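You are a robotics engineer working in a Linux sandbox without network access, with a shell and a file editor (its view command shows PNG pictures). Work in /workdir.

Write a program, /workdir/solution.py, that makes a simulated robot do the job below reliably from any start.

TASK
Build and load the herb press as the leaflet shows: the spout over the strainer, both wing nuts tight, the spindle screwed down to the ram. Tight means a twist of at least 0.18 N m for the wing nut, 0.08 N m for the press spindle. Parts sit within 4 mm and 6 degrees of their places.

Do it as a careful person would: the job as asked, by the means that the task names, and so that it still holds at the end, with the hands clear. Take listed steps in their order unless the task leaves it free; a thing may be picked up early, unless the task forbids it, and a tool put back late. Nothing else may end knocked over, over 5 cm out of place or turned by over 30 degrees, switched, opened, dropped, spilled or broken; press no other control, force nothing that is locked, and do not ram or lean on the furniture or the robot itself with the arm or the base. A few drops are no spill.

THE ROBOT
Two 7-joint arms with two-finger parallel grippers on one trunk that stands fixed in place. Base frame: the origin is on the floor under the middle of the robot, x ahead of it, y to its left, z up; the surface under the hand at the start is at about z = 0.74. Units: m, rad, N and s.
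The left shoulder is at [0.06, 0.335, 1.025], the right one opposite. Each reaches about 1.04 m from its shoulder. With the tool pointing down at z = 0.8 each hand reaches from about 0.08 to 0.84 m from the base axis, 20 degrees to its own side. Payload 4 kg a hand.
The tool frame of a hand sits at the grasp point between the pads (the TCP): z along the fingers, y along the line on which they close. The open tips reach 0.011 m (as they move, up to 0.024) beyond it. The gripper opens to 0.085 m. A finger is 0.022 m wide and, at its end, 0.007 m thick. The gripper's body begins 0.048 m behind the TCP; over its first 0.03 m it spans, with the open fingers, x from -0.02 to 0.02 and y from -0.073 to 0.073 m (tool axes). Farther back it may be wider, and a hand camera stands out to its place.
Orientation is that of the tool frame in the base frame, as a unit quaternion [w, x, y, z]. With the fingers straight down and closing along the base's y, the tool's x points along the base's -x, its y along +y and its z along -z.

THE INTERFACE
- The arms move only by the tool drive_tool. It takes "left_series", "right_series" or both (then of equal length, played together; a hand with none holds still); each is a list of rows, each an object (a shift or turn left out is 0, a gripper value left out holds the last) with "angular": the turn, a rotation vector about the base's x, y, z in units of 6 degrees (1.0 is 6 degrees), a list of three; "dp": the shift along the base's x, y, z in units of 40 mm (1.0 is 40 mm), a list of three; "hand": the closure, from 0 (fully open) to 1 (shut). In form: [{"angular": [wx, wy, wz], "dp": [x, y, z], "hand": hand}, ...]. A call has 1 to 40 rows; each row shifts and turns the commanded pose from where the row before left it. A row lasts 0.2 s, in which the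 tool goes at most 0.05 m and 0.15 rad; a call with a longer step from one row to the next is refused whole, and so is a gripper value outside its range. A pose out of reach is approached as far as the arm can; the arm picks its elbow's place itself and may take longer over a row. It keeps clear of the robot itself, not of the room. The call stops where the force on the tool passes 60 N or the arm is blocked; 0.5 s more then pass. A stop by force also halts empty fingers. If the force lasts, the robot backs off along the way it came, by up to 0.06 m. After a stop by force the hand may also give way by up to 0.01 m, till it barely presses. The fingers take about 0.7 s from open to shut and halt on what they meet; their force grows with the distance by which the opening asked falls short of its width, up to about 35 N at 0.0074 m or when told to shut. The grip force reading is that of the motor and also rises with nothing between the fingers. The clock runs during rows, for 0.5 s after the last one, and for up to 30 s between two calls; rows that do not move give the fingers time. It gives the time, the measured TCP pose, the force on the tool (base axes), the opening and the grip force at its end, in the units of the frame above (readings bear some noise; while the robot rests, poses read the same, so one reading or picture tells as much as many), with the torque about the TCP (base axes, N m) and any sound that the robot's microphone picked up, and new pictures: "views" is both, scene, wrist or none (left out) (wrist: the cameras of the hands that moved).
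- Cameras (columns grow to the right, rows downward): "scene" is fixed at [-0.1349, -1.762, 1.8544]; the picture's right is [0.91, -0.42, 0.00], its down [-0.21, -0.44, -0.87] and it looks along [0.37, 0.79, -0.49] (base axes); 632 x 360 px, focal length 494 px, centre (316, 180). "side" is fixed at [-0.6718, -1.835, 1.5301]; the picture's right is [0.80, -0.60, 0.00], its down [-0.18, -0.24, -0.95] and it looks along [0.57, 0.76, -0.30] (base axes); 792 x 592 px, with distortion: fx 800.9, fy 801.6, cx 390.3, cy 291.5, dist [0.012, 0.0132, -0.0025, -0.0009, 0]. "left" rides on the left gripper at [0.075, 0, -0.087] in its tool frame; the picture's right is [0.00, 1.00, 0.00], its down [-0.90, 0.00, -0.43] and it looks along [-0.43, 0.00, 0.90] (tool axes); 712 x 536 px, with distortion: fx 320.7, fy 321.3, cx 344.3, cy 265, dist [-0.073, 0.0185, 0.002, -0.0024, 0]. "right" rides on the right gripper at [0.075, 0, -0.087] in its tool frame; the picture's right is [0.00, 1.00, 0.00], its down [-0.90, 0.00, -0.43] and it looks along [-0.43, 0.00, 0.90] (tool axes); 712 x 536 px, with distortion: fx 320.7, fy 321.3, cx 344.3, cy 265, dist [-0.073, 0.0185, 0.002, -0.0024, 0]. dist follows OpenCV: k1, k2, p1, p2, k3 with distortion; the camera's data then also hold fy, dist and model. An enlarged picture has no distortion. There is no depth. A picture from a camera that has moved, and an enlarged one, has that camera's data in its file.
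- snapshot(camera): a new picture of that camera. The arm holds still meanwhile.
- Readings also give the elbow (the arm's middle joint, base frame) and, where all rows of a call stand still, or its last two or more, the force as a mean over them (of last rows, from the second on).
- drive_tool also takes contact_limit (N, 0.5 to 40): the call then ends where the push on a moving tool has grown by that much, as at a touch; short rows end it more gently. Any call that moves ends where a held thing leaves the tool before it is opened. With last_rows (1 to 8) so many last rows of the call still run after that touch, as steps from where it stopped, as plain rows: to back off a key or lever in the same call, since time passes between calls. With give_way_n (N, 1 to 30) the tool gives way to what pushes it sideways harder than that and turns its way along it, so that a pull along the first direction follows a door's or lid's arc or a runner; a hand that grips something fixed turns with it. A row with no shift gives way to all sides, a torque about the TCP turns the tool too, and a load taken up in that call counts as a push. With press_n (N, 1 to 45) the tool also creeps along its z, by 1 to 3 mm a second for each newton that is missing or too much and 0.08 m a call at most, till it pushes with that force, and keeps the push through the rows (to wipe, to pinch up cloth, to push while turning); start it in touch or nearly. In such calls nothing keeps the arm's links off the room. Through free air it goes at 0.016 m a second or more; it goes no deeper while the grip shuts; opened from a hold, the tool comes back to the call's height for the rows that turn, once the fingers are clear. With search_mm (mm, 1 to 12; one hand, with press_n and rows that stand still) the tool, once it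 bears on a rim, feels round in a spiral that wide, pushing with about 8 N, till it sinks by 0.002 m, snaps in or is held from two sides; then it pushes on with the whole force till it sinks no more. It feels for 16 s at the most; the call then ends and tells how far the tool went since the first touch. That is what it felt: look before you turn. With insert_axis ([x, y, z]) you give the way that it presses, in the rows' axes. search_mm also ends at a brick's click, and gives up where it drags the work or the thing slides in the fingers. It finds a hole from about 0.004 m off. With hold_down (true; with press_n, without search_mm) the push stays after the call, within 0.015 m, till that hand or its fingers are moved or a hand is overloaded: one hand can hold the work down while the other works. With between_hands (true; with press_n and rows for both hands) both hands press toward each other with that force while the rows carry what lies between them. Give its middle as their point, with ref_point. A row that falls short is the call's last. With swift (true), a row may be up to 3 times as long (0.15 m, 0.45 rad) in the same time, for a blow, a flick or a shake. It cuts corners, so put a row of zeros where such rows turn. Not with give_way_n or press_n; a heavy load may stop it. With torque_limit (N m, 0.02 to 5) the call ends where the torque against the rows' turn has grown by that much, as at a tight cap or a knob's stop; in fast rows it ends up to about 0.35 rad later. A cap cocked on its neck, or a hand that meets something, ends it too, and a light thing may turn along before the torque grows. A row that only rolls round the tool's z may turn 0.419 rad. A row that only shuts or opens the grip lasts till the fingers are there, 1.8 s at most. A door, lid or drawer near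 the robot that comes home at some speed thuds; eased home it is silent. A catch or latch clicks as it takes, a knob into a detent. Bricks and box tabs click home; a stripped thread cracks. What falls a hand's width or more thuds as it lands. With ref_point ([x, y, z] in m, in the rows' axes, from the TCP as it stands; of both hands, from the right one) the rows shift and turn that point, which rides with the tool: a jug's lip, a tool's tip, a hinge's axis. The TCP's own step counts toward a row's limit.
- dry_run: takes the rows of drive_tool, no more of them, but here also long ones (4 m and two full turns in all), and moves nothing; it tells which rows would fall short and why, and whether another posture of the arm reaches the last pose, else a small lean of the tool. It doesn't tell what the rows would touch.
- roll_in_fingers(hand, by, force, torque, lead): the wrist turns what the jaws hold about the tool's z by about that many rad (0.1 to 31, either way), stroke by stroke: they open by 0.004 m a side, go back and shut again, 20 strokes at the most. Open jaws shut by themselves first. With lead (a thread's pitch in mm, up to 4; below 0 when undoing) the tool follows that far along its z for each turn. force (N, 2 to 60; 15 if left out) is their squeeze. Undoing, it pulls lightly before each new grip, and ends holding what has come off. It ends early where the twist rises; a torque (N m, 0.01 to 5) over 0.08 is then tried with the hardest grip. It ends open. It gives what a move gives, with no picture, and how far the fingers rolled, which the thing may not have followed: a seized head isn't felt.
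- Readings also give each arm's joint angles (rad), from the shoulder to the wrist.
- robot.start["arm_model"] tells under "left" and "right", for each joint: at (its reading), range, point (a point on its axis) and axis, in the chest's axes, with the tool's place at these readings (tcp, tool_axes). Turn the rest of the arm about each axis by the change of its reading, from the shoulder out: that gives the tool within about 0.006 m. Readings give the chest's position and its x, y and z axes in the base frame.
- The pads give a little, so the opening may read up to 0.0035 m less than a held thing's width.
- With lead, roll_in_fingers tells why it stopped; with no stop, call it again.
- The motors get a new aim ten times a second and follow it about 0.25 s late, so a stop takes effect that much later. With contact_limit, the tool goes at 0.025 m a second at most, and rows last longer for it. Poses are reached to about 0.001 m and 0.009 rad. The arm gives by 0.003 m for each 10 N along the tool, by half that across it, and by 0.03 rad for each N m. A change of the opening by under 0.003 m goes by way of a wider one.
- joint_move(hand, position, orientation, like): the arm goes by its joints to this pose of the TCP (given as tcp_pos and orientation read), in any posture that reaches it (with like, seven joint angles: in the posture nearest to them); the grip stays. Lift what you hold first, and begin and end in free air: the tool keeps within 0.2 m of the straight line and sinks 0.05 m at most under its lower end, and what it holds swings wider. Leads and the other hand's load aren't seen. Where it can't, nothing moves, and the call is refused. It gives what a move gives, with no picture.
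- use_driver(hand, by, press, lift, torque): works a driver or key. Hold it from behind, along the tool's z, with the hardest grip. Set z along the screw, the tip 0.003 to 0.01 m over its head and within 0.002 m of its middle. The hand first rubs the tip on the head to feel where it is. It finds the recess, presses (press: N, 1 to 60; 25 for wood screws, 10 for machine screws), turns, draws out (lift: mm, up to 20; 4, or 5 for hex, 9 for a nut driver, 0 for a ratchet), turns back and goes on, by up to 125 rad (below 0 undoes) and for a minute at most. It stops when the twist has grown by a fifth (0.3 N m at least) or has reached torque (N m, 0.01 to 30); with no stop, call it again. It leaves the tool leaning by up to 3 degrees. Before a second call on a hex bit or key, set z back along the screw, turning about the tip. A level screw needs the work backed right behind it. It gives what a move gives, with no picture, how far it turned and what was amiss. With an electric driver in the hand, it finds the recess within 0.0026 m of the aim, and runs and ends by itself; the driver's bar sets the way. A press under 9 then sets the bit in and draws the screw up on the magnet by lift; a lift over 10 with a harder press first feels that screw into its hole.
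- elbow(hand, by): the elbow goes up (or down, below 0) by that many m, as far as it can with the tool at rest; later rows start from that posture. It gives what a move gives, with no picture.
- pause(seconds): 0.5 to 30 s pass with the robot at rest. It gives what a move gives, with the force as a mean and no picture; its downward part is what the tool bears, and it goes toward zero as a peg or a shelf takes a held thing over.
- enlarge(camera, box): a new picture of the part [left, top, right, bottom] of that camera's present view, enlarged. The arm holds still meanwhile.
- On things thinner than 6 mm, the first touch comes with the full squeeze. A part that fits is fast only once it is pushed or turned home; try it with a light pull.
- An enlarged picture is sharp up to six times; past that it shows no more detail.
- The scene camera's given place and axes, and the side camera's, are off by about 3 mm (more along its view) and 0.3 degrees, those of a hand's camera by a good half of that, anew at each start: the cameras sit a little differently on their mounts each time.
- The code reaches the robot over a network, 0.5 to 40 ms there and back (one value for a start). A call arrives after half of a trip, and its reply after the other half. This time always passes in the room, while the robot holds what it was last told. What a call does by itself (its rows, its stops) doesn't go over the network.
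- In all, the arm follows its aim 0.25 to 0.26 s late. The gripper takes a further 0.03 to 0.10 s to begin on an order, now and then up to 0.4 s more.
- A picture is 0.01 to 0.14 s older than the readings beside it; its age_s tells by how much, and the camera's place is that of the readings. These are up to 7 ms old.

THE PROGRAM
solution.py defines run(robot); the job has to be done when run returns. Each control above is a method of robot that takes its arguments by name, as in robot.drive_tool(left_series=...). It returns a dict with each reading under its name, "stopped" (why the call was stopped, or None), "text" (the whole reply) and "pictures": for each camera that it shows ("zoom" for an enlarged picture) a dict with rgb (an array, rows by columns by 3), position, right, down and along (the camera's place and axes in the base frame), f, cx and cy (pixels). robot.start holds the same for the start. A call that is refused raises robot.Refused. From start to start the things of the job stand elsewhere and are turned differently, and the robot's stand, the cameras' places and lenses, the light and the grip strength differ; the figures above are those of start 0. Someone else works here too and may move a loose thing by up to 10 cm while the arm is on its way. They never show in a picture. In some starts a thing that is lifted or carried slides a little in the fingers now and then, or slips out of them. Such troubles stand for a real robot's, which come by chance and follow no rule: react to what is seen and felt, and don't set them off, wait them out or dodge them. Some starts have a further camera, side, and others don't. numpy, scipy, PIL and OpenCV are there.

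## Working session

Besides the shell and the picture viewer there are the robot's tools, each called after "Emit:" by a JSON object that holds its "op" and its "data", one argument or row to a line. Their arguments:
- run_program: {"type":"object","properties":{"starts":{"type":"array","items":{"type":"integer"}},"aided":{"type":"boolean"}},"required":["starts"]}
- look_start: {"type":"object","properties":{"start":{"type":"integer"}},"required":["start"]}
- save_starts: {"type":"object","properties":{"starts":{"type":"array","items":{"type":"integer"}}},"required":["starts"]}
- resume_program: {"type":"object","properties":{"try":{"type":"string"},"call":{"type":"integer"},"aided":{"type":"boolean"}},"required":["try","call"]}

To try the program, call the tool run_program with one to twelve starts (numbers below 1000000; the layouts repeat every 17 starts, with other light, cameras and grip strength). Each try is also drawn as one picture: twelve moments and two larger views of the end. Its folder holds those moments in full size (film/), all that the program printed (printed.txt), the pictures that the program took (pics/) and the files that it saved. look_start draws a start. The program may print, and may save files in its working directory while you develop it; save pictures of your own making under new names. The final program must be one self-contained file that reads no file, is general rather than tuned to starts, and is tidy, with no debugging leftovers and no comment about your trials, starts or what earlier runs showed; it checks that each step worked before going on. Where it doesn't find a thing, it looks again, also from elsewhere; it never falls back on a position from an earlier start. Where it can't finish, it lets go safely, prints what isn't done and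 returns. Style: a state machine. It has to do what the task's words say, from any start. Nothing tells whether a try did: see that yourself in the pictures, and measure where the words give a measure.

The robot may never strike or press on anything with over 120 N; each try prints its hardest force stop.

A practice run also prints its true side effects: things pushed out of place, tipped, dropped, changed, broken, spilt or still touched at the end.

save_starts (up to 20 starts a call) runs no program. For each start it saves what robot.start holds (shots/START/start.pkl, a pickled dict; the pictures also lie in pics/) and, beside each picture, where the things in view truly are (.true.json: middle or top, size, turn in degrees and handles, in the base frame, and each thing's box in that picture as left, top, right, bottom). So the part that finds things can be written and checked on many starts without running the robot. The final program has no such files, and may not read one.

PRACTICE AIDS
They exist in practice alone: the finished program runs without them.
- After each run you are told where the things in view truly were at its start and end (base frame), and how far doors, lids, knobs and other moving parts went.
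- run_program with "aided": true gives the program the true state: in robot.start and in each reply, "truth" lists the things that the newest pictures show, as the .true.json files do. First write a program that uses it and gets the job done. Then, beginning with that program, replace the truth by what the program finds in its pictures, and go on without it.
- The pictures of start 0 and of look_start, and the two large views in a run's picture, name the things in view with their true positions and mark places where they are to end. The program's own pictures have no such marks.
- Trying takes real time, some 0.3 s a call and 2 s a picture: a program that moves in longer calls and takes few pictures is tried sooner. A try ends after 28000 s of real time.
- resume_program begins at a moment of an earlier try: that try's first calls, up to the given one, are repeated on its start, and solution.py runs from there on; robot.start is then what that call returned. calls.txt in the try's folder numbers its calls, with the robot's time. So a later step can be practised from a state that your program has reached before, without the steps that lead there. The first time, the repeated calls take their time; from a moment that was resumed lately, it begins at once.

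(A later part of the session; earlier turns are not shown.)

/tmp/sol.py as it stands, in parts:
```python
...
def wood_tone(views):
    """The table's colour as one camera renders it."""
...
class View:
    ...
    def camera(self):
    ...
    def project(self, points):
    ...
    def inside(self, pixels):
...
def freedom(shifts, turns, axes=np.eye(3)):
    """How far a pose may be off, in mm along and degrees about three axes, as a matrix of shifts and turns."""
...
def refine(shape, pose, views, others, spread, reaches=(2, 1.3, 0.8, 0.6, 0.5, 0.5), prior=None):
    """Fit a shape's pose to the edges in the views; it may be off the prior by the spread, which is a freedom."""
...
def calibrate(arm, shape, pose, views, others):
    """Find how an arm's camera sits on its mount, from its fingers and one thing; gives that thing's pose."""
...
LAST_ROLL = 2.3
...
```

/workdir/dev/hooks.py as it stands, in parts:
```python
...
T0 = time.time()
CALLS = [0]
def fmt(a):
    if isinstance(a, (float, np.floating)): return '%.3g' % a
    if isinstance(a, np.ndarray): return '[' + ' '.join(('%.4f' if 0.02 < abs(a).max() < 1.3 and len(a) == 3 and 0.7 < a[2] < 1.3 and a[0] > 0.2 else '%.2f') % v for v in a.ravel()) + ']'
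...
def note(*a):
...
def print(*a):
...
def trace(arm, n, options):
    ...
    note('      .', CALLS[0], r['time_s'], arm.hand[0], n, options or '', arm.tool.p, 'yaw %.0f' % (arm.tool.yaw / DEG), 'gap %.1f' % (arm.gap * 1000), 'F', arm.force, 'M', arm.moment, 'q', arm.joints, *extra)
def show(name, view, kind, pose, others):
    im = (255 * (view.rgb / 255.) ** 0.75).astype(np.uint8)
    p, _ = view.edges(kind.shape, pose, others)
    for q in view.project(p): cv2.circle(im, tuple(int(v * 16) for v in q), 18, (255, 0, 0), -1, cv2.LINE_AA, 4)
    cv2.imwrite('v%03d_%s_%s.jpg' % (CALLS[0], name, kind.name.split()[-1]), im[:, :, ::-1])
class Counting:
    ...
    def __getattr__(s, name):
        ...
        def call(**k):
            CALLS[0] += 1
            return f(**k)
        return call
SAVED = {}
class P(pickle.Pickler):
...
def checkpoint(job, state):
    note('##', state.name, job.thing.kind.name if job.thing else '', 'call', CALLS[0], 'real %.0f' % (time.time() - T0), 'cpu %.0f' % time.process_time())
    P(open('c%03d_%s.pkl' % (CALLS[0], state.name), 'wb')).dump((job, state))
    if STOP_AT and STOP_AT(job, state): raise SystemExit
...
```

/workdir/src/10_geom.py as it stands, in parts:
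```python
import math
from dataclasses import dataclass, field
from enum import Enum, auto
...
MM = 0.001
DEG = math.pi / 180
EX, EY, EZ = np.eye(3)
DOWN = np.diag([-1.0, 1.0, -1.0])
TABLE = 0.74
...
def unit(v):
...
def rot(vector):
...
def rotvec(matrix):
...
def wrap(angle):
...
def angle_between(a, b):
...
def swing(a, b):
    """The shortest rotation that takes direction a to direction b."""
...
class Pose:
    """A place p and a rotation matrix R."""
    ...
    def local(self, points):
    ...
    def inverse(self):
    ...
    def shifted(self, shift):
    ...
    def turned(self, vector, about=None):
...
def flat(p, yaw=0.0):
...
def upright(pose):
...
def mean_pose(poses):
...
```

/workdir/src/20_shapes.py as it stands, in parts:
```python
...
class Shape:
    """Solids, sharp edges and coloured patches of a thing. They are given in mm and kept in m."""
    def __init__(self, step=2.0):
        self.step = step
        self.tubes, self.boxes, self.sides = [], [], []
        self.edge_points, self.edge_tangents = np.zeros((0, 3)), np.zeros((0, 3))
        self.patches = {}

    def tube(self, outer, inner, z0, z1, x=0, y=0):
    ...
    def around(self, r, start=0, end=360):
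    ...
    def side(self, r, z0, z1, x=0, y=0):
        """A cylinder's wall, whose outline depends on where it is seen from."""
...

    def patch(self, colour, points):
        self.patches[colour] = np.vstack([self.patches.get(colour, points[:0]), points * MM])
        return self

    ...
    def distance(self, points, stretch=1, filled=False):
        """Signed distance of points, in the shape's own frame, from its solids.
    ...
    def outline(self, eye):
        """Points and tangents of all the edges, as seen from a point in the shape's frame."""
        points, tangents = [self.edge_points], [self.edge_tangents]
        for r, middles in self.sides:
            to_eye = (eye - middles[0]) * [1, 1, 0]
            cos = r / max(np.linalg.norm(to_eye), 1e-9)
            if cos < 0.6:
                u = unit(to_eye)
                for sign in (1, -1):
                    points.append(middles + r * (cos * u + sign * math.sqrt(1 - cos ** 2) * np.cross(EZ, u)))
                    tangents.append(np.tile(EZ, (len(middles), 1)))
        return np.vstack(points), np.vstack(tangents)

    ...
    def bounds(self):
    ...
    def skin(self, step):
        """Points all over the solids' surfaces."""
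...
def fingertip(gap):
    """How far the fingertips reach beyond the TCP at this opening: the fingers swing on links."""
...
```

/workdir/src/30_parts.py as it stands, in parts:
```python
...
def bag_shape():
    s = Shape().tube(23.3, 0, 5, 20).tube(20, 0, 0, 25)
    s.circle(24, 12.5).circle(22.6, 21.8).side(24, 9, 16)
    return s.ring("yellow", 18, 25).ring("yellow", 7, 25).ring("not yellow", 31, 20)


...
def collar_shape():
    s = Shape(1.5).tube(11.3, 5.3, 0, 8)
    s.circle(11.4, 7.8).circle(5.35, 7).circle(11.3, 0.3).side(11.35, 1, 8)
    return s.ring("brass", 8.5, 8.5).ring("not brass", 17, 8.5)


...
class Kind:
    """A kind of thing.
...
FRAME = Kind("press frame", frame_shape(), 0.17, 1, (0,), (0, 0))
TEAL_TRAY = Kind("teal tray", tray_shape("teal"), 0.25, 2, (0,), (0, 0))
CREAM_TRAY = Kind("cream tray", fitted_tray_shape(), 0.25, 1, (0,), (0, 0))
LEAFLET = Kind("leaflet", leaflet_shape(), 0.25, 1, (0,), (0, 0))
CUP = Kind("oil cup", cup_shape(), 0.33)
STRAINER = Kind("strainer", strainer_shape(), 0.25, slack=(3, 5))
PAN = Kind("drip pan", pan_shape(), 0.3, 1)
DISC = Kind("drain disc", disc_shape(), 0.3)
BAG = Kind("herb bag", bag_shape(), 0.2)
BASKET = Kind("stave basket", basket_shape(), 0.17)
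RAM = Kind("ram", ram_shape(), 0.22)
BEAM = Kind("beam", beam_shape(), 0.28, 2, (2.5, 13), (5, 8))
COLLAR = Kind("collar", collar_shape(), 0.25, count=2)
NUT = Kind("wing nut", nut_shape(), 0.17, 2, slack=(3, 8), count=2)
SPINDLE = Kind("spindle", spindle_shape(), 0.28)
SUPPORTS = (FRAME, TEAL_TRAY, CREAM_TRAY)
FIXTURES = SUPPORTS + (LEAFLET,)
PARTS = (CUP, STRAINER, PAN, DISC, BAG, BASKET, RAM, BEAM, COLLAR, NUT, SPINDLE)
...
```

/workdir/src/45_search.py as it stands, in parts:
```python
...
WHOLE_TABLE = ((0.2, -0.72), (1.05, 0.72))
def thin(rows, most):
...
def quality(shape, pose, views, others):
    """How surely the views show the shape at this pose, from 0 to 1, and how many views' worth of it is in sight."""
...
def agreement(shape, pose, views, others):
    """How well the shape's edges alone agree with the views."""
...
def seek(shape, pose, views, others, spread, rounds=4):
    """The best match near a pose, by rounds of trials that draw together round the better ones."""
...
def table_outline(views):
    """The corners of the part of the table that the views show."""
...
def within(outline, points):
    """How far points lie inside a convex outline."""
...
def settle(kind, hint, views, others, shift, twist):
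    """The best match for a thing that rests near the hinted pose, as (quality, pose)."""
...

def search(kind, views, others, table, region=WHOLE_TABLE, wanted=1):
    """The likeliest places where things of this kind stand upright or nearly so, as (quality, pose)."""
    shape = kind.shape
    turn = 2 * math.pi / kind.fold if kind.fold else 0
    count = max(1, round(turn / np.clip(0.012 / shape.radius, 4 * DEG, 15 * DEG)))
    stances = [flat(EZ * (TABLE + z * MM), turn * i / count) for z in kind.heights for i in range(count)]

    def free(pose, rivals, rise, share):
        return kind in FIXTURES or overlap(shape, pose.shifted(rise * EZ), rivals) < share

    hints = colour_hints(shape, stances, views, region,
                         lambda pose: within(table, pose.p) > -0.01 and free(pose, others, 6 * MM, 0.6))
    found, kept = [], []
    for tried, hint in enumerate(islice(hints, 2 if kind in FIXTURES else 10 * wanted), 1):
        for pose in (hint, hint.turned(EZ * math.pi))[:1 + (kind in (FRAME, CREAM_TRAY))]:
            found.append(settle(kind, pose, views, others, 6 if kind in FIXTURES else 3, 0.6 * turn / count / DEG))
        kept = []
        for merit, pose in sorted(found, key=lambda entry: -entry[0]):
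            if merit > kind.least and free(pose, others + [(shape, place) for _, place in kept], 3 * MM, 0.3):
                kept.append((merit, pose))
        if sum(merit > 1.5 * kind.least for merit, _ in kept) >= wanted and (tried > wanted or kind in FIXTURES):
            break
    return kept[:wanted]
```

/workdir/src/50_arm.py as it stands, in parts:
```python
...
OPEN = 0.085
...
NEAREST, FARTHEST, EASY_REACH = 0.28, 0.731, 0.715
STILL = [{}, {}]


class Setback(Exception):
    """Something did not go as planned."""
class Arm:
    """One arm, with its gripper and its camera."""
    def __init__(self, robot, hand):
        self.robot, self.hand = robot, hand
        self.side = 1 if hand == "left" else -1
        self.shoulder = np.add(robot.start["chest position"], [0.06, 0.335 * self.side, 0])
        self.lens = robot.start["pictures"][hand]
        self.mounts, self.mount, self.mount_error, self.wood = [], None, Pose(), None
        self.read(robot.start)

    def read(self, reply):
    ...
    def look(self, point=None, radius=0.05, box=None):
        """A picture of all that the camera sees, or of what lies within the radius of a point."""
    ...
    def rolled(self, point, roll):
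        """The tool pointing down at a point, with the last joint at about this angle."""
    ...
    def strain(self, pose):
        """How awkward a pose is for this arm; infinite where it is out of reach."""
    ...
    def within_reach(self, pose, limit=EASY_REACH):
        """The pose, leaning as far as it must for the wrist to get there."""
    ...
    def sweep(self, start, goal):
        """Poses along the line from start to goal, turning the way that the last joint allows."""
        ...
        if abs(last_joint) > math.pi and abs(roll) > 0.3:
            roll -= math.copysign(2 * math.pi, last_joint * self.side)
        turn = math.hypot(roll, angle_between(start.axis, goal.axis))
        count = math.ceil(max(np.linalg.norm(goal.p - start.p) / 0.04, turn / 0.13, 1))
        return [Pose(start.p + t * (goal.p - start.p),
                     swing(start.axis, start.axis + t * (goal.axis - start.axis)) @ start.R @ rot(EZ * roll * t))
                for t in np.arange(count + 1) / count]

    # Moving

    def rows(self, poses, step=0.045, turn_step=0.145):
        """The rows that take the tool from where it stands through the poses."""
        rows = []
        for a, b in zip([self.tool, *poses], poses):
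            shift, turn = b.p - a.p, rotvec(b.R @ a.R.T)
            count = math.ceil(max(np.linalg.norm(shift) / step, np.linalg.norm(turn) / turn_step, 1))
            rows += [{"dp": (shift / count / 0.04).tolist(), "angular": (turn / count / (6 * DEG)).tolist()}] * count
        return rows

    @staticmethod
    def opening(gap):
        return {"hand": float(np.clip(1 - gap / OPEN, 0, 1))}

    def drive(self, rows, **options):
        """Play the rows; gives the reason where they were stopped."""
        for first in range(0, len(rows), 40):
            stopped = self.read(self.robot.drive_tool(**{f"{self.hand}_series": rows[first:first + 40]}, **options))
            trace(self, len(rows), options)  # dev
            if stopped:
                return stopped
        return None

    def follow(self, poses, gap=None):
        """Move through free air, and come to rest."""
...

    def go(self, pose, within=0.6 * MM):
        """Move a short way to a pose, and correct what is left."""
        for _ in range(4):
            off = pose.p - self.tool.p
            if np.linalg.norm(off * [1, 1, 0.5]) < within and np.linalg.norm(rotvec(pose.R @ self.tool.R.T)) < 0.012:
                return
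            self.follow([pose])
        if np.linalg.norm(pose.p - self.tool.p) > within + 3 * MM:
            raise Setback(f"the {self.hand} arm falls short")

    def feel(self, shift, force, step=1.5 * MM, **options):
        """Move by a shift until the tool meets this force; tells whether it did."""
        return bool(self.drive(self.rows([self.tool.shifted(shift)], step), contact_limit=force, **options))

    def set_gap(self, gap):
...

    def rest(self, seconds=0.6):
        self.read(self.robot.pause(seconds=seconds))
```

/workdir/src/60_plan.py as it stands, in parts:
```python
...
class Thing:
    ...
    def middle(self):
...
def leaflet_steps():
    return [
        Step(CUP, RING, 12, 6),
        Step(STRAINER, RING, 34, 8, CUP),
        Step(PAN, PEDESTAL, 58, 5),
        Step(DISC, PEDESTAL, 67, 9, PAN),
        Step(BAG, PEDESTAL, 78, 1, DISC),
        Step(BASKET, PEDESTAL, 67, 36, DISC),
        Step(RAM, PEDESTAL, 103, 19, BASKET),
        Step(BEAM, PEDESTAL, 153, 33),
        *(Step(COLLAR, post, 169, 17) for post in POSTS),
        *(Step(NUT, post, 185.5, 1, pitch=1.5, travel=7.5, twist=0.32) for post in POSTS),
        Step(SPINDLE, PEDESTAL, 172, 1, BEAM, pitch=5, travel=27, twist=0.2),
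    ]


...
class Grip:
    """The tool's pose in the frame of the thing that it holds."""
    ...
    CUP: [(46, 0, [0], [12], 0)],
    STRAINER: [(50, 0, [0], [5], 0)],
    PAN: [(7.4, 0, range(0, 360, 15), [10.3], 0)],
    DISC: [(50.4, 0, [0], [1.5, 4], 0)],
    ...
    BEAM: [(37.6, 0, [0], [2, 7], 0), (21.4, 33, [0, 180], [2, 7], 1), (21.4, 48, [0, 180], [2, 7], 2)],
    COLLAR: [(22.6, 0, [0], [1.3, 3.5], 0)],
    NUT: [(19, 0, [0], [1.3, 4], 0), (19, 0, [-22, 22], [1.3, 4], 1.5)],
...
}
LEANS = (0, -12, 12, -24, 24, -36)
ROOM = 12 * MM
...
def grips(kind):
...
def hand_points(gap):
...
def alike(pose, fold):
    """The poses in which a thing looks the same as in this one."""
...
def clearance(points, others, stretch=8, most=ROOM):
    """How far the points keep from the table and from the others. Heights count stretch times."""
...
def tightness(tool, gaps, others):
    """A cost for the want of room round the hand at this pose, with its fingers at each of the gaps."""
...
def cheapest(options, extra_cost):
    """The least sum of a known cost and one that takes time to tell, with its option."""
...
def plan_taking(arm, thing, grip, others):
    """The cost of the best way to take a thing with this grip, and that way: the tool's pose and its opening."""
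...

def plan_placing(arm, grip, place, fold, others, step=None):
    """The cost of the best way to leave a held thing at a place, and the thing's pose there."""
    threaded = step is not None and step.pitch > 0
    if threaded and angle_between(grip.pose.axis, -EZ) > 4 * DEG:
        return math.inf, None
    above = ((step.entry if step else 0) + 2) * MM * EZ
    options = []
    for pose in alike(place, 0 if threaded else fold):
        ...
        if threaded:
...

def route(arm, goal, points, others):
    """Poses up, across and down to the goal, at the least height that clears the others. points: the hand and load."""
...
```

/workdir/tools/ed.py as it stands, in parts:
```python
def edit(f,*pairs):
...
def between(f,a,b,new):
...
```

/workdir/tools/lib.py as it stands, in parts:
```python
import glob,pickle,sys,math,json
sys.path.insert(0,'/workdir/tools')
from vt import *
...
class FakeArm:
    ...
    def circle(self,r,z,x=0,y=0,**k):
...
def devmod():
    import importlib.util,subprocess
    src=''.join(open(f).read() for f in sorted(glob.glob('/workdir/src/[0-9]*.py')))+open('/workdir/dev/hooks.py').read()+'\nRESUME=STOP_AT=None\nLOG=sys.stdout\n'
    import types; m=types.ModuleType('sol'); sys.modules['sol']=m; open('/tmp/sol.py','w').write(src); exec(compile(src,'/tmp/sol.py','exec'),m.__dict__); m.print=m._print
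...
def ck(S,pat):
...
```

View /workdir/view/sheet.png

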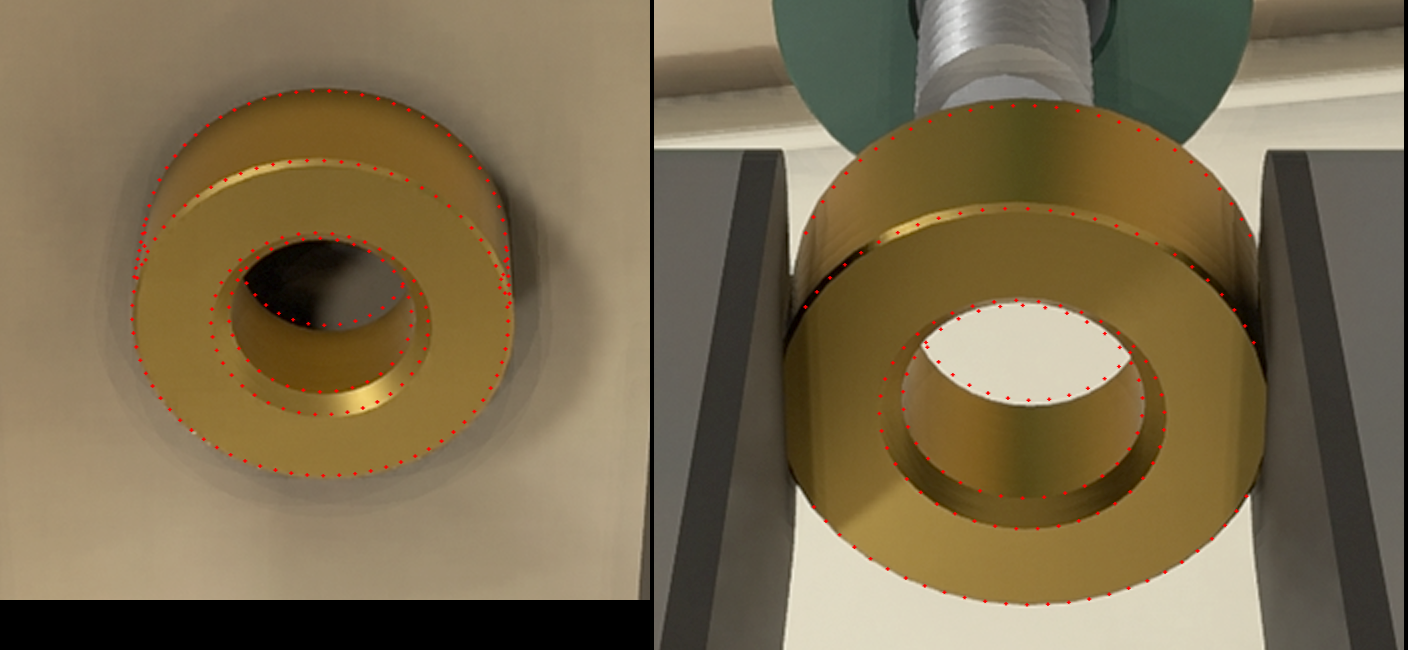

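```bash
cd /workdir; cat > dev/p1.py <<'E'
import sys; sys.path.insert(0,'/workdir/tools')
from ed import *
edit('20_shapes.py',
"self.tubes, self.boxes, self.sides = [], [], []","self.tubes, self.boxes, self.sides, self.shoulders = [], [], [], []",
'''    def patch(self, colour, points):''','''    def shoulder(self, r, z, rounding):
        """A rounded upper rim, which shows an edge on its far side only."""
        outward = self.around(r)
        self.shoulders.append((outward, ((r - rounding) * outward + (z - rounding) * EZ) * MM, rounding * MM))
        return self

    def patch(self, colour, points):''',
'''        return np.vstack(points), np.vstack(tangents)''','''        for outward, middles, rounding in self.shoulders:
            normals = unit(np.cross(np.cross(EZ, outward), eye - middles))
            points.append((middles + rounding * normals)[normals[:, 2] > 0.1])
            tangents.append(np.cross(EZ, outward)[normals[:, 2] > 0.1])
        return np.vstack(points), np.vstack(tangents)''')
edit('30_parts.py',
"s.circle(24, 12.5).circle(22.6, 21.8).side(24, 9, 16)","s.circle(24.4, 12.5).shoulder(23.8, 24.9, 7)",
'''    s = Shape(1.5).tube(11.3, 5.3, 0, 8)
    s.circle(11.4, 7.8).circle(5.35, 7).circle(11.3, 0.3).side(11.35, 1, 8)''',
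'''    s = Shape(1.5).tube(11.4, 5.5, 0, 8.8)
    s.circle(11.38, 8.8).circle(11.5, 0.2).circle(6.55, 9.1).circle(5.58, 8).circle(5.55, 1).side(11.48, 1, 8)''',
'''BAG = Kind("herb bag", bag_shape(), 0.2)''','''BAG = Kind("herb bag", bag_shape(), 0.2, slack=(3, 0))''')

between('45_search.py','def search(kind',None,open('/workdir/src/45_search.py').read()[open('/workdir/src/45_search.py').read().index('def search(kind'):])
edit('45_search.py','''def search(kind, views''','''def ground(points, others):
    """The height of the table, tray or frame plate under the points."""
    level = np.full(points.shape[:-1], TABLE)
    for shape, pose in others:
        if any(shape is kind.shape for kind in SUPPORTS):
            corner = shape.boxes[0][1]
            level[(abs(pose.local(points)[..., :2]) < corner[:2]).all(-1)] = TABLE + corner[2]
    return level


def fit_resting(kind, pose, views, others):
    """Fit a thing to the views. It lies flat on the ground, unless something props it up."""
    shape, (rise, lean), twist = kind.shape, kind.slack, 5 * bool(kind.fold)
    free = refine(shape, pose, views, others, freedom((3, 3, rise), (lean, lean, twist)))
    drop, ray = ground(free.p, others) - free.p[2], free(shape.middle) - views[-1].camera.p
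    if abs(drop) > 8 * MM or angle_between(free.axis, EZ) > 10 * DEG:
        return free
    laid = refine(shape, upright(free).shifted(ray * drop / ray[2]), views, others, freedom((3, 3, 0), (0, 0, twist)))
    propped = clearance(laid(shape.skin(3 * MM)) + 1 * MM * EZ, others, 1) < -0.3 * MM
    poorer = agreement(shape, laid, views[-1:], others) < 0.75 * agreement(shape, free, views[-1:], others)
    note("   resting", (free.p - laid.p) / MM, angle_between(free.axis, EZ) / DEG, "propped" * int(propped), "poorer" * int(poorer), agreement(shape, laid, views[-1:], others), agreement(shape, free, views[-1:], others))  # dev
    return free if propped or poorer else laid


def search(kind, views''')

edit('50_arm.py',
'''        self.mounts, self.mount, self.mount_error, self.wood = [], None, Pose(), None
''','''        self.mounts, self.mount, self.mount_error, self.wood = [], None, Pose(), None
        self.sway = np.zeros(3)
''',
'''        """The rows that take the tool from where it stands through the poses."""
        rows = []
        for a, b in zip([self.tool, *poses], poses):''','''        """The rows that take the tool from where it stands through the poses."""
        rows = []
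        for a, b in zip([self.steady, *poses], poses):''',
'''    # Moving

''','''    # Moving

    @property
    def steady(self):
        """The tool's pose without the little sway that differs from move to move."""
        return self.tool.shifted(-self.sway)

''',
'''        for first in range(0, len(rows), 40):
            stopped = self.read(self.robot.drive_tool(**{f"{self.hand}_series": rows[first:first + 40]}, **options))
''','''        for first in range(0, len(rows), 40):
            series = rows[first:first + 40]
            expected = self.steady.p + 0.04 * np.sum([row.get("dp", np.zeros(3)) for row in series], axis=0)
            stopped = self.read(self.robot.drive_tool(**{f"{self.hand}_series": series}, **options))
            off = self.tool.p - expected
            self.sway = 0.5 * off * (not stopped and np.linalg.norm(off) < 2 * MM)
''',
'''    def go(self, pose, within=0.6 * MM):
        """Move a short way to a pose, and correct what is left."""
        for _ in range(4):
            off = pose.p - self.tool.p
''','''    def go(self, pose, within):
        """Move a short way to a pose, and correct what is left."""
        for _ in range(3):
            off = pose.p - self.steady.p
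''',
"self.rows([self.tool.shifted(shift)], step)","self.rows([self.steady.shifted(shift)], step)",
'''    def rest(self, seconds=0.6):
        self.read(self.robot.pause(seconds=seconds))
''','''    def spin(self, angle, step, lead=0, **options):
        """Turn the upright tool anticlockwise, rising by the lead for each turn; gives the reason for a stop."""
        count = max(1, math.ceil(abs(angle) / step))
        row = {"angular": [0, 0, angle / count / (6 * DEG)], "dp": [0, 0, angle / count / (2 * math.pi) * lead / 0.04]}
        return self.drive([row] * count + [{}], **options)

    def spin_left(self, sense):
        """How far the last joint still lets the tool turn anticlockwise (sense 1) or clockwise (sense -1)."""
        return LAST_ROLL + sense * self.side * self.joints[6]

    def straighten(self, pose):
        """Bring an arm whose shoulder or elbow is folded the other way into its usual posture."""
        if self.joints[1] < 0 or self.joints[2] > 0.5:
            orientation = np.roll(Rotation.from_matrix(pose.R).as_quat(), 1).tolist()
            with suppress(self.robot.Refused):
                self.read(self.robot.joint_move(hand=self.hand, position=pose.p.tolist(), orientation=orientation,
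                                                like=USUAL_POSTURE))
                trace(self, 0, "joint_move")  # dev
''',
'''STILL = [{}, {}]
''','''LAST_ROLL = 2.4
USUAL_POSTURE = [-0.4, 0.45, -1.0, 1.5, 0.4, 1.5, 2.5]
STILL = [{}, {}]
''')
edit('10_geom.py','from dataclasses','from contextlib import suppress\nfrom dataclasses')

edit('60_plan.py',
"STRAINER: [(50, 0, [0], [5], 0)]","STRAINER: [(50, 0, [0], [8], 0)]",
"PAN: [(7.4, 0, range(0, 360, 15), [10.3], 0)]","PAN: [(7.4, 0, range(15, 180, 15), [10.3], 0), (7.4, 0, range(180, 375, 15), [10.3], 3)]",
"COLLAR: [(22.6,","COLLAR: [(23,",
"pitch=1.5, travel=7.5, twist=0.32","pitch=1.5, travel=7.5, twist=0.35")
between('60_plan.py','def plan_placing(','def route(','''def plan_placing(arm, grip, places, others, step=None):
    """The cost of the best way to leave a held thing at one of the places, and that place."""
    threaded = step is not None and step.pitch > 0
    if threaded and angle_between(grip.pose.axis, -EZ) > 5 * DEG:
        return math.inf, None
    above = ((step.entry if step else 0) + 2) * MM * EZ
    options = []
    for place in places:
        tool = place @ grip.pose
        if threaded:
            cost = arm.strain(arm.rolled(tool.p + above, 0)) + 3 * wrap(arm.roll(tool) + 2.1 * arm.side) ** 2
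        else:
            cost = max(arm.strain(tool), arm.strain(tool.shifted(above))) + 0.05 * abs(wrap(tool.yaw - arm.tool.yaw))
        options.append((cost, place))
    gaps = (grip.width, grip.width + 9 * MM)
    return cheapest(options, lambda place: tightness((place @ grip.pose).shifted(1.5 * MM * EZ), gaps, others))


def free_spots(shape, table, others):
    """Places on the table or in a tray, clear of the others, where a thing can be set down, each with a cost."""
    spots = np.array([(x, y, 0) for x in np.arange(0.3, 0.75, 0.012) for y in np.arange(-0.4, 0.4, 0.012)])
    spots[:, 2] = ground(spots, others)
    room = within(table, spots)
    for other, pose in others:
        room = np.minimum(room, other.distance(pose.local(spots + 2 * MM * EZ), 100, filled=True))
    room -= np.hypot(*shape.skin(0.01)[:, :2].T).max()
    keep = (room > 8 * MM) & (spots[:, 2] < TABLE + 8 * MM)
    return zip(4 * np.maximum(1 - room[keep] / 0.04, 0), spots[keep])


''')
E
python dev/p1.py
cat > src/70_job.py <<'E'


# ---------------------------------------------------------------- the job

class State(Enum):
    SURVEY = auto()
    FIND = auto()
    CHOOSE = auto()
    APPROACH = auto()
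    GRASP = auto()
    CARRY = auto()
    SET_DOWN = auto()
    ALIGN = auto()
    INSERT = auto()
    START_THREAD = auto()
    REGRIP = auto()
    SCREW = auto()
    TIGHTEN = auto()
    CHECK = auto()
    RECOVER = auto()
    FINISH = auto()


# Where the hands stand to look over the table: x, the lean outward in degrees, and y of the left and the right hand.
STATIONS = ((0.40, 0, 0.14, -0.44), (0.40, 0, 0.44, -0.14), (0.62, 10, 0.44, -0.14), (0.62, 10, 0.14, -0.44))
OTHER_STATIONS = ((0.32, -8, 0.30, -0.30), (0.52, 4, 0.52, -0.02), (0.70, 16, 0.30, -0.30), (0.52, 4, 0.02, -0.52))
SEARCH_ORDER = (TEAL_TRAY, CREAM_TRAY, LEAFLET, PAN, BEAM, DISC, SPINDLE, BAG, STRAINER, CUP, BASKET, RAM, COLLAR, NUT)
DETOUR = 20
MOST_SETBACKS = 9


class Job:
    """The state machine. Each state is a method that gives the next state."""

    def __init__(self, robot):
        self.robot = robot
        self.arms = [Arm(robot, "left"), Arm(robot, "right")]
        self.steps = leaflet_steps()
        self.things, self.table, self.frame = [], None, None
        self.arm = self.step = self.thing = self.grip = self.taking = self.place = None
        self.direct, self.holding, self.setbacks = True, False, 0
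        self.turned = self.idle_force = self.idle_twist = None

    def run(self, state=State.SURVEY):
        while state:
            checkpoint(self, state)  # dev
            try:
                state = getattr(self, state.name.lower())()
            except (Setback, self.robot.Refused) as setback:
                print(f"{state.name.lower()}: {setback}")
                self.setbacks += 1
                state = State.RECOVER if self.setbacks < MOST_SETBACKS else State.FINISH

    # What is known about the table

    def others(self, *but):
        return [(thing.kind.shape, thing.pose) for thing in self.things if thing not in but]

    def loose(self, kind):
        return [thing for thing in self.things if thing.kind is kind and not thing.seated]

    def missing(self, kind):
        return kind.count - sum(thing.kind is kind for thing in self.things)

    def seat(self, step):
        """Where a step's part belongs."""
        seat = self.frame.pose @ flat(np.array([*step.spot, step.height]) * MM)
        for thing in self.things:
            if thing.seated and thing.kind is step.guide:
                seat.p[:2] = thing.pose.p[:2]
        return seat

    def seats(self, step):
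        """All the poses in which a step's part may meet its seat."""
        return alike(self.seat(step), 0 if step.pitch else step.kind.fold)

    def move_frame(self, pose):
        change = pose @ self.frame.pose.inverse()
        for thing in self.things:
            if thing.seated or thing is self.frame:
                thing.pose = change @ thing.pose

    def take_stock(self, views, region=WHOLE_TABLE):
        """Search the views for all that is missing."""
        for kind in filter(self.missing, SEARCH_ORDER):
            for merit, pose in search(kind, views, self.others(), self.table, region, self.missing(kind)):
                note("found", kind.name, merit, pose.p, round(pose.yaw / DEG), round(angle_between(pose.axis, EZ) / DEG))  # dev
                self.things.append(Thing(kind, pose, [view for view in views if view.inside(view.project(pose.p))]))

    def search_near(self, thing, views):
        """Look for a thing round where it was; tells whether it was found."""
        but = [other for other in self.things if other is thing or thing is self.frame and other.seated]
        region = (thing.pose.p[:2] - 0.14, thing.pose.p[:2] + 0.14)
        for merit, pose in search(thing.kind, views, self.others(*but), self.table, region):
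            note("found again", thing.kind.name, merit, pose.p, (pose.p - thing.pose.p) / MM)  # dev
            if thing is self.frame:
                self.move_frame(pose)
            thing.pose, thing.views = pose, list(views)
            return True
        return False

    def review(self, view):
        """Follow the things in a wide picture that are no longer where they were."""
        for thing in self.things:
            if not thing.seated and not (self.holding and thing is self.thing):
                merit, sight = quality(thing.kind.shape, thing.pose, [view], self.others(thing))
                in_view = view.inside(view.project(thing.pose(thing.kind.shape.skin(0.02)))).mean() > 0.8
                if in_view and sight > 0.9 and merit < 0.4 * thing.kind.least:
                    note("poor", thing.kind.name, merit, sight)  # dev
                    self.search_near(thing, [view])

    def sight(self, thing):
        """Fit a loose thing to a new close picture; tells whether it is there."""
        kind, others = thing.kind, self.others(thing)
        view = self.arm.look(thing.middle, kind.shape.radius + 0.015)
        merit, anew = settle(kind, thing.pose, [view], others, 2.5, 4)
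        note("sight", kind.name, merit, (anew.p - thing.pose.p) / MM)  # dev
        if merit < 0.6 * kind.least:
            show("missed", view, kind, anew, others)  # dev
            return False
        thing.views = thing.views + [view]
        thing.pose = fit_resting(kind, thing.pose, thing.views, others)
        if quality(kind.shape, thing.pose, [view], others)[0] < 0.7 * merit:
            thing.views, thing.pose = [view], fit_resting(kind, anew, [view], others)
        note("   at", thing.pose.p, "yaw %.1f" % (thing.pose.yaw / DEG), "tilt", angle_between(thing.pose.axis, EZ) / DEG, "views", len(thing.views), quality(kind.shape, thing.pose, [view], others)[0])  # dev
        show("sight", view, kind, thing.pose, others)  # dev
        return True

    def sight_frame(self):
        """Fit the frame to a new picture."""
        view, others = self.arm.look(self.frame.middle - 0.03 * EZ, 0.13), self.others(self.frame)
        pose = refine(FRAME.shape, self.frame.pose, [view], others, freedom((4, 4, 0), (0, 0, 2)))
        merit = quality(FRAME.shape, pose, [view], others)[0]
        note("frame", merit, (pose.p - self.frame.pose.p) / MM, (pose.yaw - self.frame.pose.yaw) / DEG)  # dev
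        show("frame", view, FRAME, pose, others)  # dev
        if merit > FRAME.least:
            self.move_frame(pose)
        elif self.search_near(self.frame, [view, self.arm.look()]):
            raise Setback("the press frame has moved")

    def sight_load(self):
        """Fit the held thing to a new picture: it may sit a little off in the fingers, or have slid."""
        arm, thing, shape = self.arm, self.thing, self.thing.kind.shape
        self.check_hold()
        view, others = arm.look(thing.middle, shape.radius + 0.012), self.others(thing)
        expected = view.tool @ self.grip.pose.inverse()
        lean, twist = bool(thing.kind.slack[1]), bool(thing.kind.fold)
        firm = freedom((1, 0.5, 0.7), (0.5 * lean, 1 * lean, 2 * twist), view.tool.R)
        slack = freedom((3, 0.5, 5), (1 * lean, 7 * lean, 4 * twist), view.tool.R)
        fits = [refine(shape, expected, [view], others, firm),
                refine(shape, seek(shape, expected, [view], others, slack, 5), [view], others, firm)]
        merits = [agreement(shape, pose, [view], others) for pose in fits]
        thing.pose = fits[int(merits[1] > 1.25 * merits[0])]
        note("load", merits, *[((f.p - expected.p) @ view.tool.R / MM, rotvec(f.R @ expected.R.T) @ view.tool.R / DEG) for f in fits])  # dev
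        show("load", view, thing.kind, thing.pose, others, expected=expected)  # dev
        self.grip = Grip(thing.pose.inverse() @ view.tool, self.grip.width, 0)

    def has_hold(self):
        return self.holding and self.arm.gap > self.grip.width - 5 * MM

    def check_hold(self):
        self.thing.pose = self.arm.tool @ self.grip.pose.inverse()
        if not self.has_hold():
            raise Setback(f"the {self.thing.kind.name} has left the fingers")

    # Moving about

    def look_over_table(self, stations):
        views = []
        for x, lean, *ys in stations:
            goals = [Pose((x, y, 1.09), rot(-EY * lean * DEG) @ DOWN) for y in ys]
            series = [arm.rows(arm.sweep(arm.tool, goal)) for arm, goal in zip(self.arms, goals)]
            length = max(map(len, series)) + 2
            left, right = ([Arm.opening(OPEN)] + rows + [{}] * (length - len(rows)) for rows in series)
            for first in range(0, length + 1, 40):
                reply = self.robot.drive_tool(left_series=left[first:first + 40], right_series=right[first:first + 40])
                if any([arm.read(reply) for arm in self.arms]):
                    raise Setback(f"the arms were stopped: {reply['stopped']}")
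            note("both", *[(a.tool.p, a.joints) for a in self.arms])  # dev
            views += [arm.look(box=(110, 0, 602, 370)) for arm in self.arms]
        return views

    def travel(self, arm, goal, gap=None):
        """Take a hand, with what it holds, over everything to the goal."""
        loaded = self.holding and arm is self.arm
        points = thin(hand_points(max(arm.gap, gap or 0)), 1600)
        if loaded:
            points = np.vstack([points, self.grip.pose.local(self.thing.kind.shape.skin(6 * MM))])
        goal = arm.within_reach(goal)
        arm.follow(route(arm, goal, points, self.others(*[self.thing] * loaded)), gap)
        arm.go(goal, 4 * MM)

    def park(self, arm):
        goal = arm.rolled((0.34, 0.5 * arm.side, 1.06), 1.5)
        if np.linalg.norm(arm.tool.p - goal.p) > 0.02:
            self.travel(arm, goal)

    def use(self, arm):
        self.arm = arm
        self.park(self.arms[arm is self.arms[0]])

    def rise(self, height):
        arm = self.arm
        arm.follow([arm.within_reach(arm.tool.shifted(t * height * EZ), FARTHEST - 0.015 * t) for t in (0.25, 0.5, 1)])

    def let_go(self):
        """Open the fingers a little and draw them up clear of the thing."""
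        arm, shape = self.arm, self.thing.kind.shape
        arm.set_gap(self.grip.width + 9 * MM)
        self.holding = False
        self.rise(max(self.thing.pose.p[2] + shape.bounds[1, 2] + 0.055 - arm.tool.p[2], 0.03))

    def lower(self, force):
        """Lower the held part until it bears; gives how far it stayed above its place."""
        arm, goal = self.arm, self.place @ self.grip.pose
        arm.feel(EZ * (goal.p[2] - 4 * MM - arm.tool.p[2]), force)
        self.check_hold()
        note("lowered", (arm.tool.p - goal.p) / MM)  # dev
        return arm.tool.p[2] - goal.p[2]

    # Planning

    def plan(self, steps, things):
        """Pick the step, the part, the arm and the grip that are easiest together."""
        def cost_of(option):
            step, thing, arm, grip = option
            others = self.others(thing)
            taking, way = plan_taking(arm, thing, grip, others)
            if taking == math.inf:
                return taking
            placing = plan_placing(arm, grip, self.seats(step), others, step)[0]
            ways[option] = way, placing < DETOUR
            return taking + min(placing, DETOUR)

        ways = {}
        options = [(option[3].cost + 0.3 * (option[2] is not self.arm), option)
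                   for option in product(steps, things, self.arms, grips(things[0].kind))]
        cost, option = cheapest(options, cost_of)
        if option is None:
            raise Setback(f"there is no way to take hold of the {things[0].kind.name}")
        self.step, self.thing, arm, self.grip = option
        self.taking, self.direct = ways[option]
        note("plan", arm.hand, "cost", cost, "grip", self.grip.cost, self.grip.width, "direct", self.direct, "open", self.taking[1], "yaw", self.taking[0].yaw / DEG, "lean", angle_between(self.taking[0].axis, -EZ) / DEG)  # dev
        self.use(arm)

    def free_place(self):
        """A clear place that the hand reaches and from which the part can be taken well to its seat."""
        others, seat = self.others(self.thing), self.seat(self.step)
        ease = {arm: arm.strain(arm.rolled(seat.p + 0.03 * EZ, 0)) for arm in self.arms}
        options = []
        for cost, spot in free_spots(self.thing.kind.shape, self.table, others):
            retaking = min(ease[arm] + arm.strain(arm.rolled(spot + 0.03 * EZ, 0)) for arm in self.arms)
            leaving = self.arm.strain(self.arm.rolled(spot + 0.03 * EZ, 0))
            options.append((cost + retaking + leaving + 3 * np.linalg.norm(spot - seat.p), flat(spot)))
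        options.sort(key=lambda entry: entry[0])
        plans = [(cost, *plan_placing(self.arm, self.grip, alike(spot, 0), others)) for cost, spot in options[:60:5]]
        place = min(plans, key=lambda plan: plan[0] + plan[1], default=[None])[-1]
        if place is None:
            raise Setback(f"there is no free place to set the {self.thing.kind.name} down")
        return place

    def over_part(self, gap):
        """The planned grasp, raised until the fingertips are this far over the part."""
        tool, top = self.taking[0], self.thing.pose(self.thing.kind.shape.skin(0.01))[:, 2].max()
        return tool.shifted(EZ * max(top + gap + 0.024 - tool.p[2], 0.01))

    def over_place(self, gap):
        """The tool's pose with the held part this far over where it first meets its place."""
        return (self.place @ self.grip.pose).shifted(EZ * (gap + self.direct * self.step.entry * MM))

    def aim_at_seat(self):
        """Aim the held part at its seat, turned as little as may be; tells whether the hand can take it there."""
        held, step = upright(self.thing.pose), self.step
        self.place = Pose(self.seat(step).p, held.R)
        if step.kind.fold and not step.pitch:
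            self.place = min(self.seats(step), key=lambda seat: abs(wrap(seat.yaw - held.yaw)))
        return plan_placing(self.arm, self.grip, [self.place], self.others(self.thing), step)[0] < math.inf

    # The states

    def survey(self):
        """Look over the whole table, set the cameras true on the frame, and find everything."""
        for arm in self.arms:
            arm.straighten(Pose((0.4, 0.3 * arm.side, 1.12), DOWN))
        views = self.look_over_table(OTHER_STATIONS if self.setbacks % 2 else STATIONS)
        for arm in self.arms:
            arm.wood = wood_tone([view for view in views if view.arm is arm])
        self.table = table_outline(views)
        found = search(FRAME, views, [], self.table)
        if not found:
            raise Setback("the press frame is not to be seen")
        frame = Thing(FRAME, found[0][1])
        self.things, fits = [frame], []
        for arm in self.arms:
            self.use(arm)
            for roll in (2.1, 0, -2.1):
                self.travel(arm, arm.rolled((*frame.pose.p[:2], 0.99), roll))
                views.append(arm.look(frame.middle - 0.03 * EZ, 0.13))
            fits.append(calibrate(arm, FRAME.shape, frame.pose, [view for view in views if view.arm is arm], []))
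            note("calibrated", fits[-1].p, fits[-1].yaw / DEG, arm.mount_error.p / MM, rotvec(arm.mount_error.R) / DEG, arm.mount.p)  # dev
        frame.pose, self.frame = mean_pose(fits), frame
        self.take_stock(views)
        return State.FIND if any(map(self.missing, PARTS)) else State.CHOOSE

    def find(self):
        """Look again for what is missing: round where the part in hand was last, then over the whole table."""
        arm, lost, self.thing = self.arm, self.thing, None
        if lost in self.things and not lost.seated:
            self.things.remove(lost)
            views, last = [], lost.pose.p
            for roll in (1.5, -1.5):
                self.travel(arm, arm.rolled((*last[:2], 1.02), roll), OPEN)
                views.append(arm.look())
                self.review(views[-1])
            self.take_stock(views, (last[:2] - 0.16, last[:2] + 0.16))
            if not self.missing(lost.kind):
                return State.CHOOSE
        for arm in self.arms:
            self.park(arm)
        self.take_stock(self.look_over_table(STATIONS if self.setbacks % 2 else OTHER_STATIONS))
        if self.step and not self.loose(self.step.kind):
            raise Setback(f"the {self.step.kind.name} is not to be seen")
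        return State.CHOOSE

    def choose(self):
        """Take up the leaflet's next step."""
        to_do = [step for step in self.steps if not step.thing]
        if not to_do:
            return State.FINISH
        self.step, kind = to_do[0], to_do[0].kind
        if not self.loose(kind):
            return State.FIND
        self.plan([step for step in to_do if step.kind is kind], self.loose(kind))
        return State.APPROACH

    def approach(self):
        """Go over the part and see that it, and what is round it, is still there."""
        arm, was = self.arm, self.thing.pose
        self.travel(arm, self.over_part(0.06), self.taking[1])
        self.review(arm.look())
        if not self.sight(self.thing):
            return State.FIND
        self.plan([self.step], [self.thing])
        if np.linalg.norm(self.thing.pose.p - was.p) > 0.015 or arm is not self.arm:
            return State.APPROACH
        return State.GRASP

    def grasp(self):
        """Take a last close look, feel down round the part and close the fingers on it."""
        arm, thing = self.arm, self.thing
        was, (tool, opening) = thing.pose, self.taking
        self.travel(arm, self.over_part(0.012), opening)
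        if not self.sight(thing):
            return State.FIND
        if np.linalg.norm(thing.pose.p - was.p) > 4 * MM:
            return State.APPROACH
        tool = thing.pose @ was.inverse() @ tool
        arm.go(arm.within_reach(tool.shifted(EZ * (arm.tool.p[2] - tool.p[2])), FARTHEST), 1 * MM)
        if arm.drive(arm.rows([tool], 3.5 * MM), contact_limit=4) and arm.tool.p[2] > tool.p[2] + 2.5 * MM:
            raise Setback(f"the fingers met something on their way down to the {thing.kind.name}")
        arm.set_gap(self.grip.width - 10 * MM)
        if abs(arm.gap - self.grip.width) > 4 * MM:
            raise Setback(f"the fingers did not close on the {thing.kind.name} as expected")
        off = tool.local(arm.tool.p) * [1, 0, 1]
        self.grip = Grip(self.grip.pose @ Pose(off), self.grip.width, 0)
        self.holding, thing.views = True, []
        return State.CARRY

    def carry(self):
        """Take the part over its seat or, where this grip will not do there, over a free place for a new one."""
        if self.direct:
            others = self.others(self.thing)
            cost, self.place = plan_placing(self.arm, self.grip, self.seats(self.step), others, self.step)
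            self.direct = cost < 2 * DETOUR
            note("aim", cost)  # dev
        if not self.direct:
            self.place = self.free_place()
        note("carry", self.direct, self.place.p, "tool yaw", (self.place @ self.grip.pose).yaw / DEG)  # dev
        self.travel(self.arm, self.over_place(0.02))
        return State.ALIGN if self.direct else State.SET_DOWN

    def set_down(self):
        self.sight_load()
        self.arm.go(self.over_place(8 * MM), 1.5 * MM)
        if self.lower(3) > 4 * MM:
            raise Setback(f"something lies where the {self.thing.kind.name} was to be set down")
        self.let_go()
        self.thing.pose = Pose([*self.thing.pose.p[:2], self.place.p[2]], upright(self.thing.pose).R)
        return State.CHOOSE

    def align(self):
        """Measure the frame and the held part, and bring the part just over its seat."""
        arm = self.arm
        self.check_hold()
        self.sight_frame()
        for close in (False, True, True):
            self.sight_load()
            if not self.aim_at_seat():
                raise Setback(f"the {self.thing.kind.name} sits badly in the fingers")
            goal = self.over_place(3 * MM)
            there = close and np.linalg.norm(goal.p - arm.tool.p) < 2.5 * MM
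            arm.go(goal, 0.4 * MM if there else 1.5 * MM)
            if there:
                break
        return State.START_THREAD if self.step.pitch else State.INSERT

    def insert(self):
        """Lower the part onto its seat; where it catches on a rim, feel for the way in."""
        arm, step = self.arm, self.step
        short = self.lower(4)
        if short > 2.5 * MM and step.entry > 1:
            arm.drive([{}] * 5, press_n=8, search_mm=3, insert_axis=[0, 0, -1])
            self.check_hold()
            short = self.thing.pose.p[2] - self.place.p[2]
            note("searched", (self.thing.pose.p - self.place.p) / MM)  # dev
        if short > max(4, 0.4 * step.entry) * MM:
            raise Setback(f"the {step.kind.name} does not go home")
        self.let_go()
        return State.CHECK

    def start_thread(self):
        """Set the part on its thread, turn it in under a light push, and try it with a light pull."""
        arm, step = self.arm, self.step
        self.idle_force, self.idle_twist = arm.force, arm.moment[2]
        self.lower(3)
        angle, height = arm.spin_left(-1), arm.tool.p[2]
        turns = np.linspace(0, angle, 2 + int(angle / 0.14))[1:]
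        arm.drive(arm.rows([arm.steady.turned(-EZ * turn, self.thing.pose.p) for turn in turns]),
                  press_n=3, insert_axis=[0, 0, -1])
        note("sank", (height - arm.tool.p[2]) / MM, "of", angle / 2 / math.pi * step.pitch)  # dev
        self.check_hold()
        if not arm.feel(3 * MM * EZ, 2.5, 0.5 * MM):
            raise Setback(f"the thread of the {step.kind.name} has not caught")
        self.turned = angle
        return State.REGRIP

    def screwed(self):
        """How far the part has gone down its thread, by the turns that it was given."""
        return min(self.turned / (2 * math.pi) * self.step.pitch, self.step.travel) * MM

    def regrip(self):
        """Open, turn the hand back, and take the part again, straight and in the middle."""
        arm, kind = self.arm, self.step.kind
        spare, tips = THREAD_HOLDS[kind]
        arm.set_gap(self.grip.width + spare * MM)
        height = self.place.p[2] - self.screwed() + tips * MM + fingertip(self.grip.width)
        arm.go(Pose([*self.place.p[:2], height], swing(arm.tool.axis, -EZ) @ arm.tool.R), 0.8 * MM)
        if arm.spin(math.pi if kind.fold else arm.spin_left(1), 0.39):
            raise Setback(f"the fingers met something as they went back round the {kind.name}")
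        self.idle_force, self.idle_twist = arm.force, arm.moment[2]
        arm.set_gap(self.grip.width - 10 * MM)
        if abs(arm.gap - self.grip.width) > 4 * MM:
            raise Setback(f"the fingers did not close on the {kind.name} as expected")
        self.holding = True
        return State.SCREW

    def turn(self, angle, step, **options):
        """Turn the held part clockwise along its thread; gives the reason where that was stopped."""
        arm, yaw = self.arm, self.arm.tool.yaw
        stopped = arm.spin(-angle, step, self.step.pitch * MM, **options)
        self.turned += (yaw - arm.tool.yaw + 0.3) % (2 * math.pi) - 0.3
        self.thing.pose = flat(self.place.p - self.screwed() * EZ, arm.tool.yaw)
        return stopped

    def screw(self):
        """One stroke of the wrist: brisk while the thread's end is far, slow near it."""
        arm, step = self.arm, self.step
        left = (step.travel / step.pitch * 2 * math.pi - self.turned) - arm.spin_left(-1)
        if left < -8 * math.pi:
            raise Setback(f"the {step.kind.name} turns without end")
        stopped = self.turn(arm.spin_left(-1), 0.3 if left > 2 * math.pi else 0.1, torque_limit=0.1)
        note("turns", self.turned / 2 / math.pi, "F", arm.force - self.idle_force, "M", arm.moment[2] - self.idle_twist)  # dev
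        return State.TIGHTEN if stopped else State.REGRIP

    def tighten(self):
        """Turn on in small steps until the twist is well over what counts as tight."""
        arm = self.arm
        for _ in range(25):
            note("twist", self.turned / 2 / math.pi, arm.moment[2] - self.idle_twist, arm.force - self.idle_force)  # dev
            if arm.moment[2] - self.idle_twist > self.step.twist:
                self.let_go()
                return State.CHECK
            if arm.spin_left(-1) < -0.4:
                break
            self.turn(0.035, 0.035)
        return State.REGRIP

    def check(self):
        """See that the part sits where it belongs."""
        arm, thing, step = self.arm, self.thing, self.step
        shape, others = thing.kind.shape, self.others(thing)
        seat = Pose(self.seat(step).p - step.travel * MM * EZ, upright(thing.pose).R)
        view = arm.look(seat(shape.middle), shape.radius + 0.015)
        lean, twist = 1.5 * bool(thing.kind.slack[1]), 4 * bool(thing.kind.fold)
        pose = refine(shape, seat, [view], others, freedom((2, 2, 1), (lean, lean, twist)), (3, 2, 1.3, 0.8, 0.6, 0.5))
        merit = quality(shape, pose, [view], others)[0]
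        note("check", agreement(shape, pose, [view], others), merit, (pose.p - seat.p) / MM, angle_between(pose.axis, EZ) / DEG, wrap(pose.yaw - self.frame.pose.yaw) / DEG)  # dev
        show("check", view, thing.kind, pose, others, expected=seat)  # dev
        thing.pose, thing.seated, step.thing = pose, True, thing
        self.turned, self.setbacks = None, 0
        print(f"the {thing.kind.name} is in place")
        return State.CHOOSE

    def recover(self):
        """Get the hand clear after a setback, and go on from what it now holds."""
        if not self.frame:
            return State.SURVEY
        if not self.thing or self.thing.seated:
            return State.CHOOSE
        if self.turned is not None:
            return State.REGRIP
        if self.has_hold():
            self.rise(max(self.over_place(0.02).p[2] - self.arm.tool.p[2], 0.01))
            self.direct = self.direct and self.setbacks % 3 != 0
            return State.CARRY
        if not self.holding:
            self.arm.set_gap(self.taking[1])
        self.holding = False
        self.rise(0.06)
        return State.FIND

    def finish(self):
        """Let go, take the hands away and say what is left undone."""
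        with suppress(Setback, self.robot.Refused):
            if self.holding:
                self.let_go()
            for arm in self.arms:
                self.park(arm)
        missing = [step.kind.name for step in self.steps if not step.thing]
        print("Not done: " + ", ".join(missing) if missing else "The press is built and loaded.")
        return None


def run(robot):
    Job(robot).run()
E
python - <<'E'
import sys; sys.path.insert(0,'/workdir/tools')
from ed import *
edit('60_plan.py','LEANS = (','''# For screwing: how much wider the fingers open between strokes, and the height of their tips.
THREAD_HOLDS = {NUT: (36, 3), SPINDLE: (12, 54)}
LEANS = (''')
edit('/workdir/dev/hooks.py','def show(name, view, kind, pose, others):\n','''def show(name, view, kind, pose, others, **more):
    P(open('v%03d_%s_%s.pkl' % (CALLS[0], name, kind.name.split()[-1]), 'wb')).dump(dict(view=view, kind=kind, pose=pose, others=[([k for k in FIXTURES + PARTS if k.shape is s][0], p) for s, p in others], truth=TRUTH[0], **more))
    for t in TRUTH[0] or []:
        if t['name'].split()[-1] == kind.name.split()[-1] and np.linalg.norm(np.subtract(t['centre'], pose(kind.shape.middle))) < 0.05:
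            note('      true', (np.subtract(t['centre'], pose(kind.shape.middle))) / MM, 'yaw', t['yaw'], 'tilt', t['tilt'], 'foot', t['foot_top_z'][0], {k: v for k, v in t.items() if k not in ('name','centre','size','yaw','tilt','foot_top_z','box')} or '')
''',
"            return f(**k)\n","            r = f(**k)\n            if r.get('truth'): TRUTH[0] = r['truth'] if isinstance(r['truth'], list) else r['truth'].get('things')\n            return r\n",
"CALLS = [0]\n","CALLS = [0]\nTRUTH = [None]\n",
"    P(open('c%03d_%s.pkl'","    if state.name not in ('REGRIP', 'SCREW') or job.turned < 5: P(open('c%03d_%s.pkl'")
E
python tools/mk.py && python - <<'E'
import sys; sys.path.insert(0,'/workdir/tools')
from lib import *
import time
S=devmod()
job=ck(S,'013*/c218_CARRY.pkl')
for a in job.arms: a.sway=np.zeros(3)
t=time.time(); p=job.free_place(); print(p.p,time.time()-t)
t=time.time(); job.holding=False; 
class R: pass
job.use=lambda arm:None
job.plan([s for s in job.steps if s.kind is S.NUT],job.loose(S.NUT)); print(time.time()-t)
E
grep -n "truth" runs/00*/printed.txt | head -3 | cut -c1-300
```

```text
1874 lines
[ 0.696 -0.148  0.74 ] 0.601999044418335
plan right cost 0.0221 grip 0 0.019 direct True open 0.033 yaw -31.6 lean 0.849
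0.15646672248840332
runs/009_start11/printed.txt:2:   truth [([0.587, -0.107, 0.935], -141.0, 0)]
runs/009_start11/printed.txt:5:   truth [([0.587, -0.107, 0.934], 39.0, 0)]
runs/009_start11/printed.txt:12:   truth [([0.587, -0.107, 0.932], -141.0, 0)]
```

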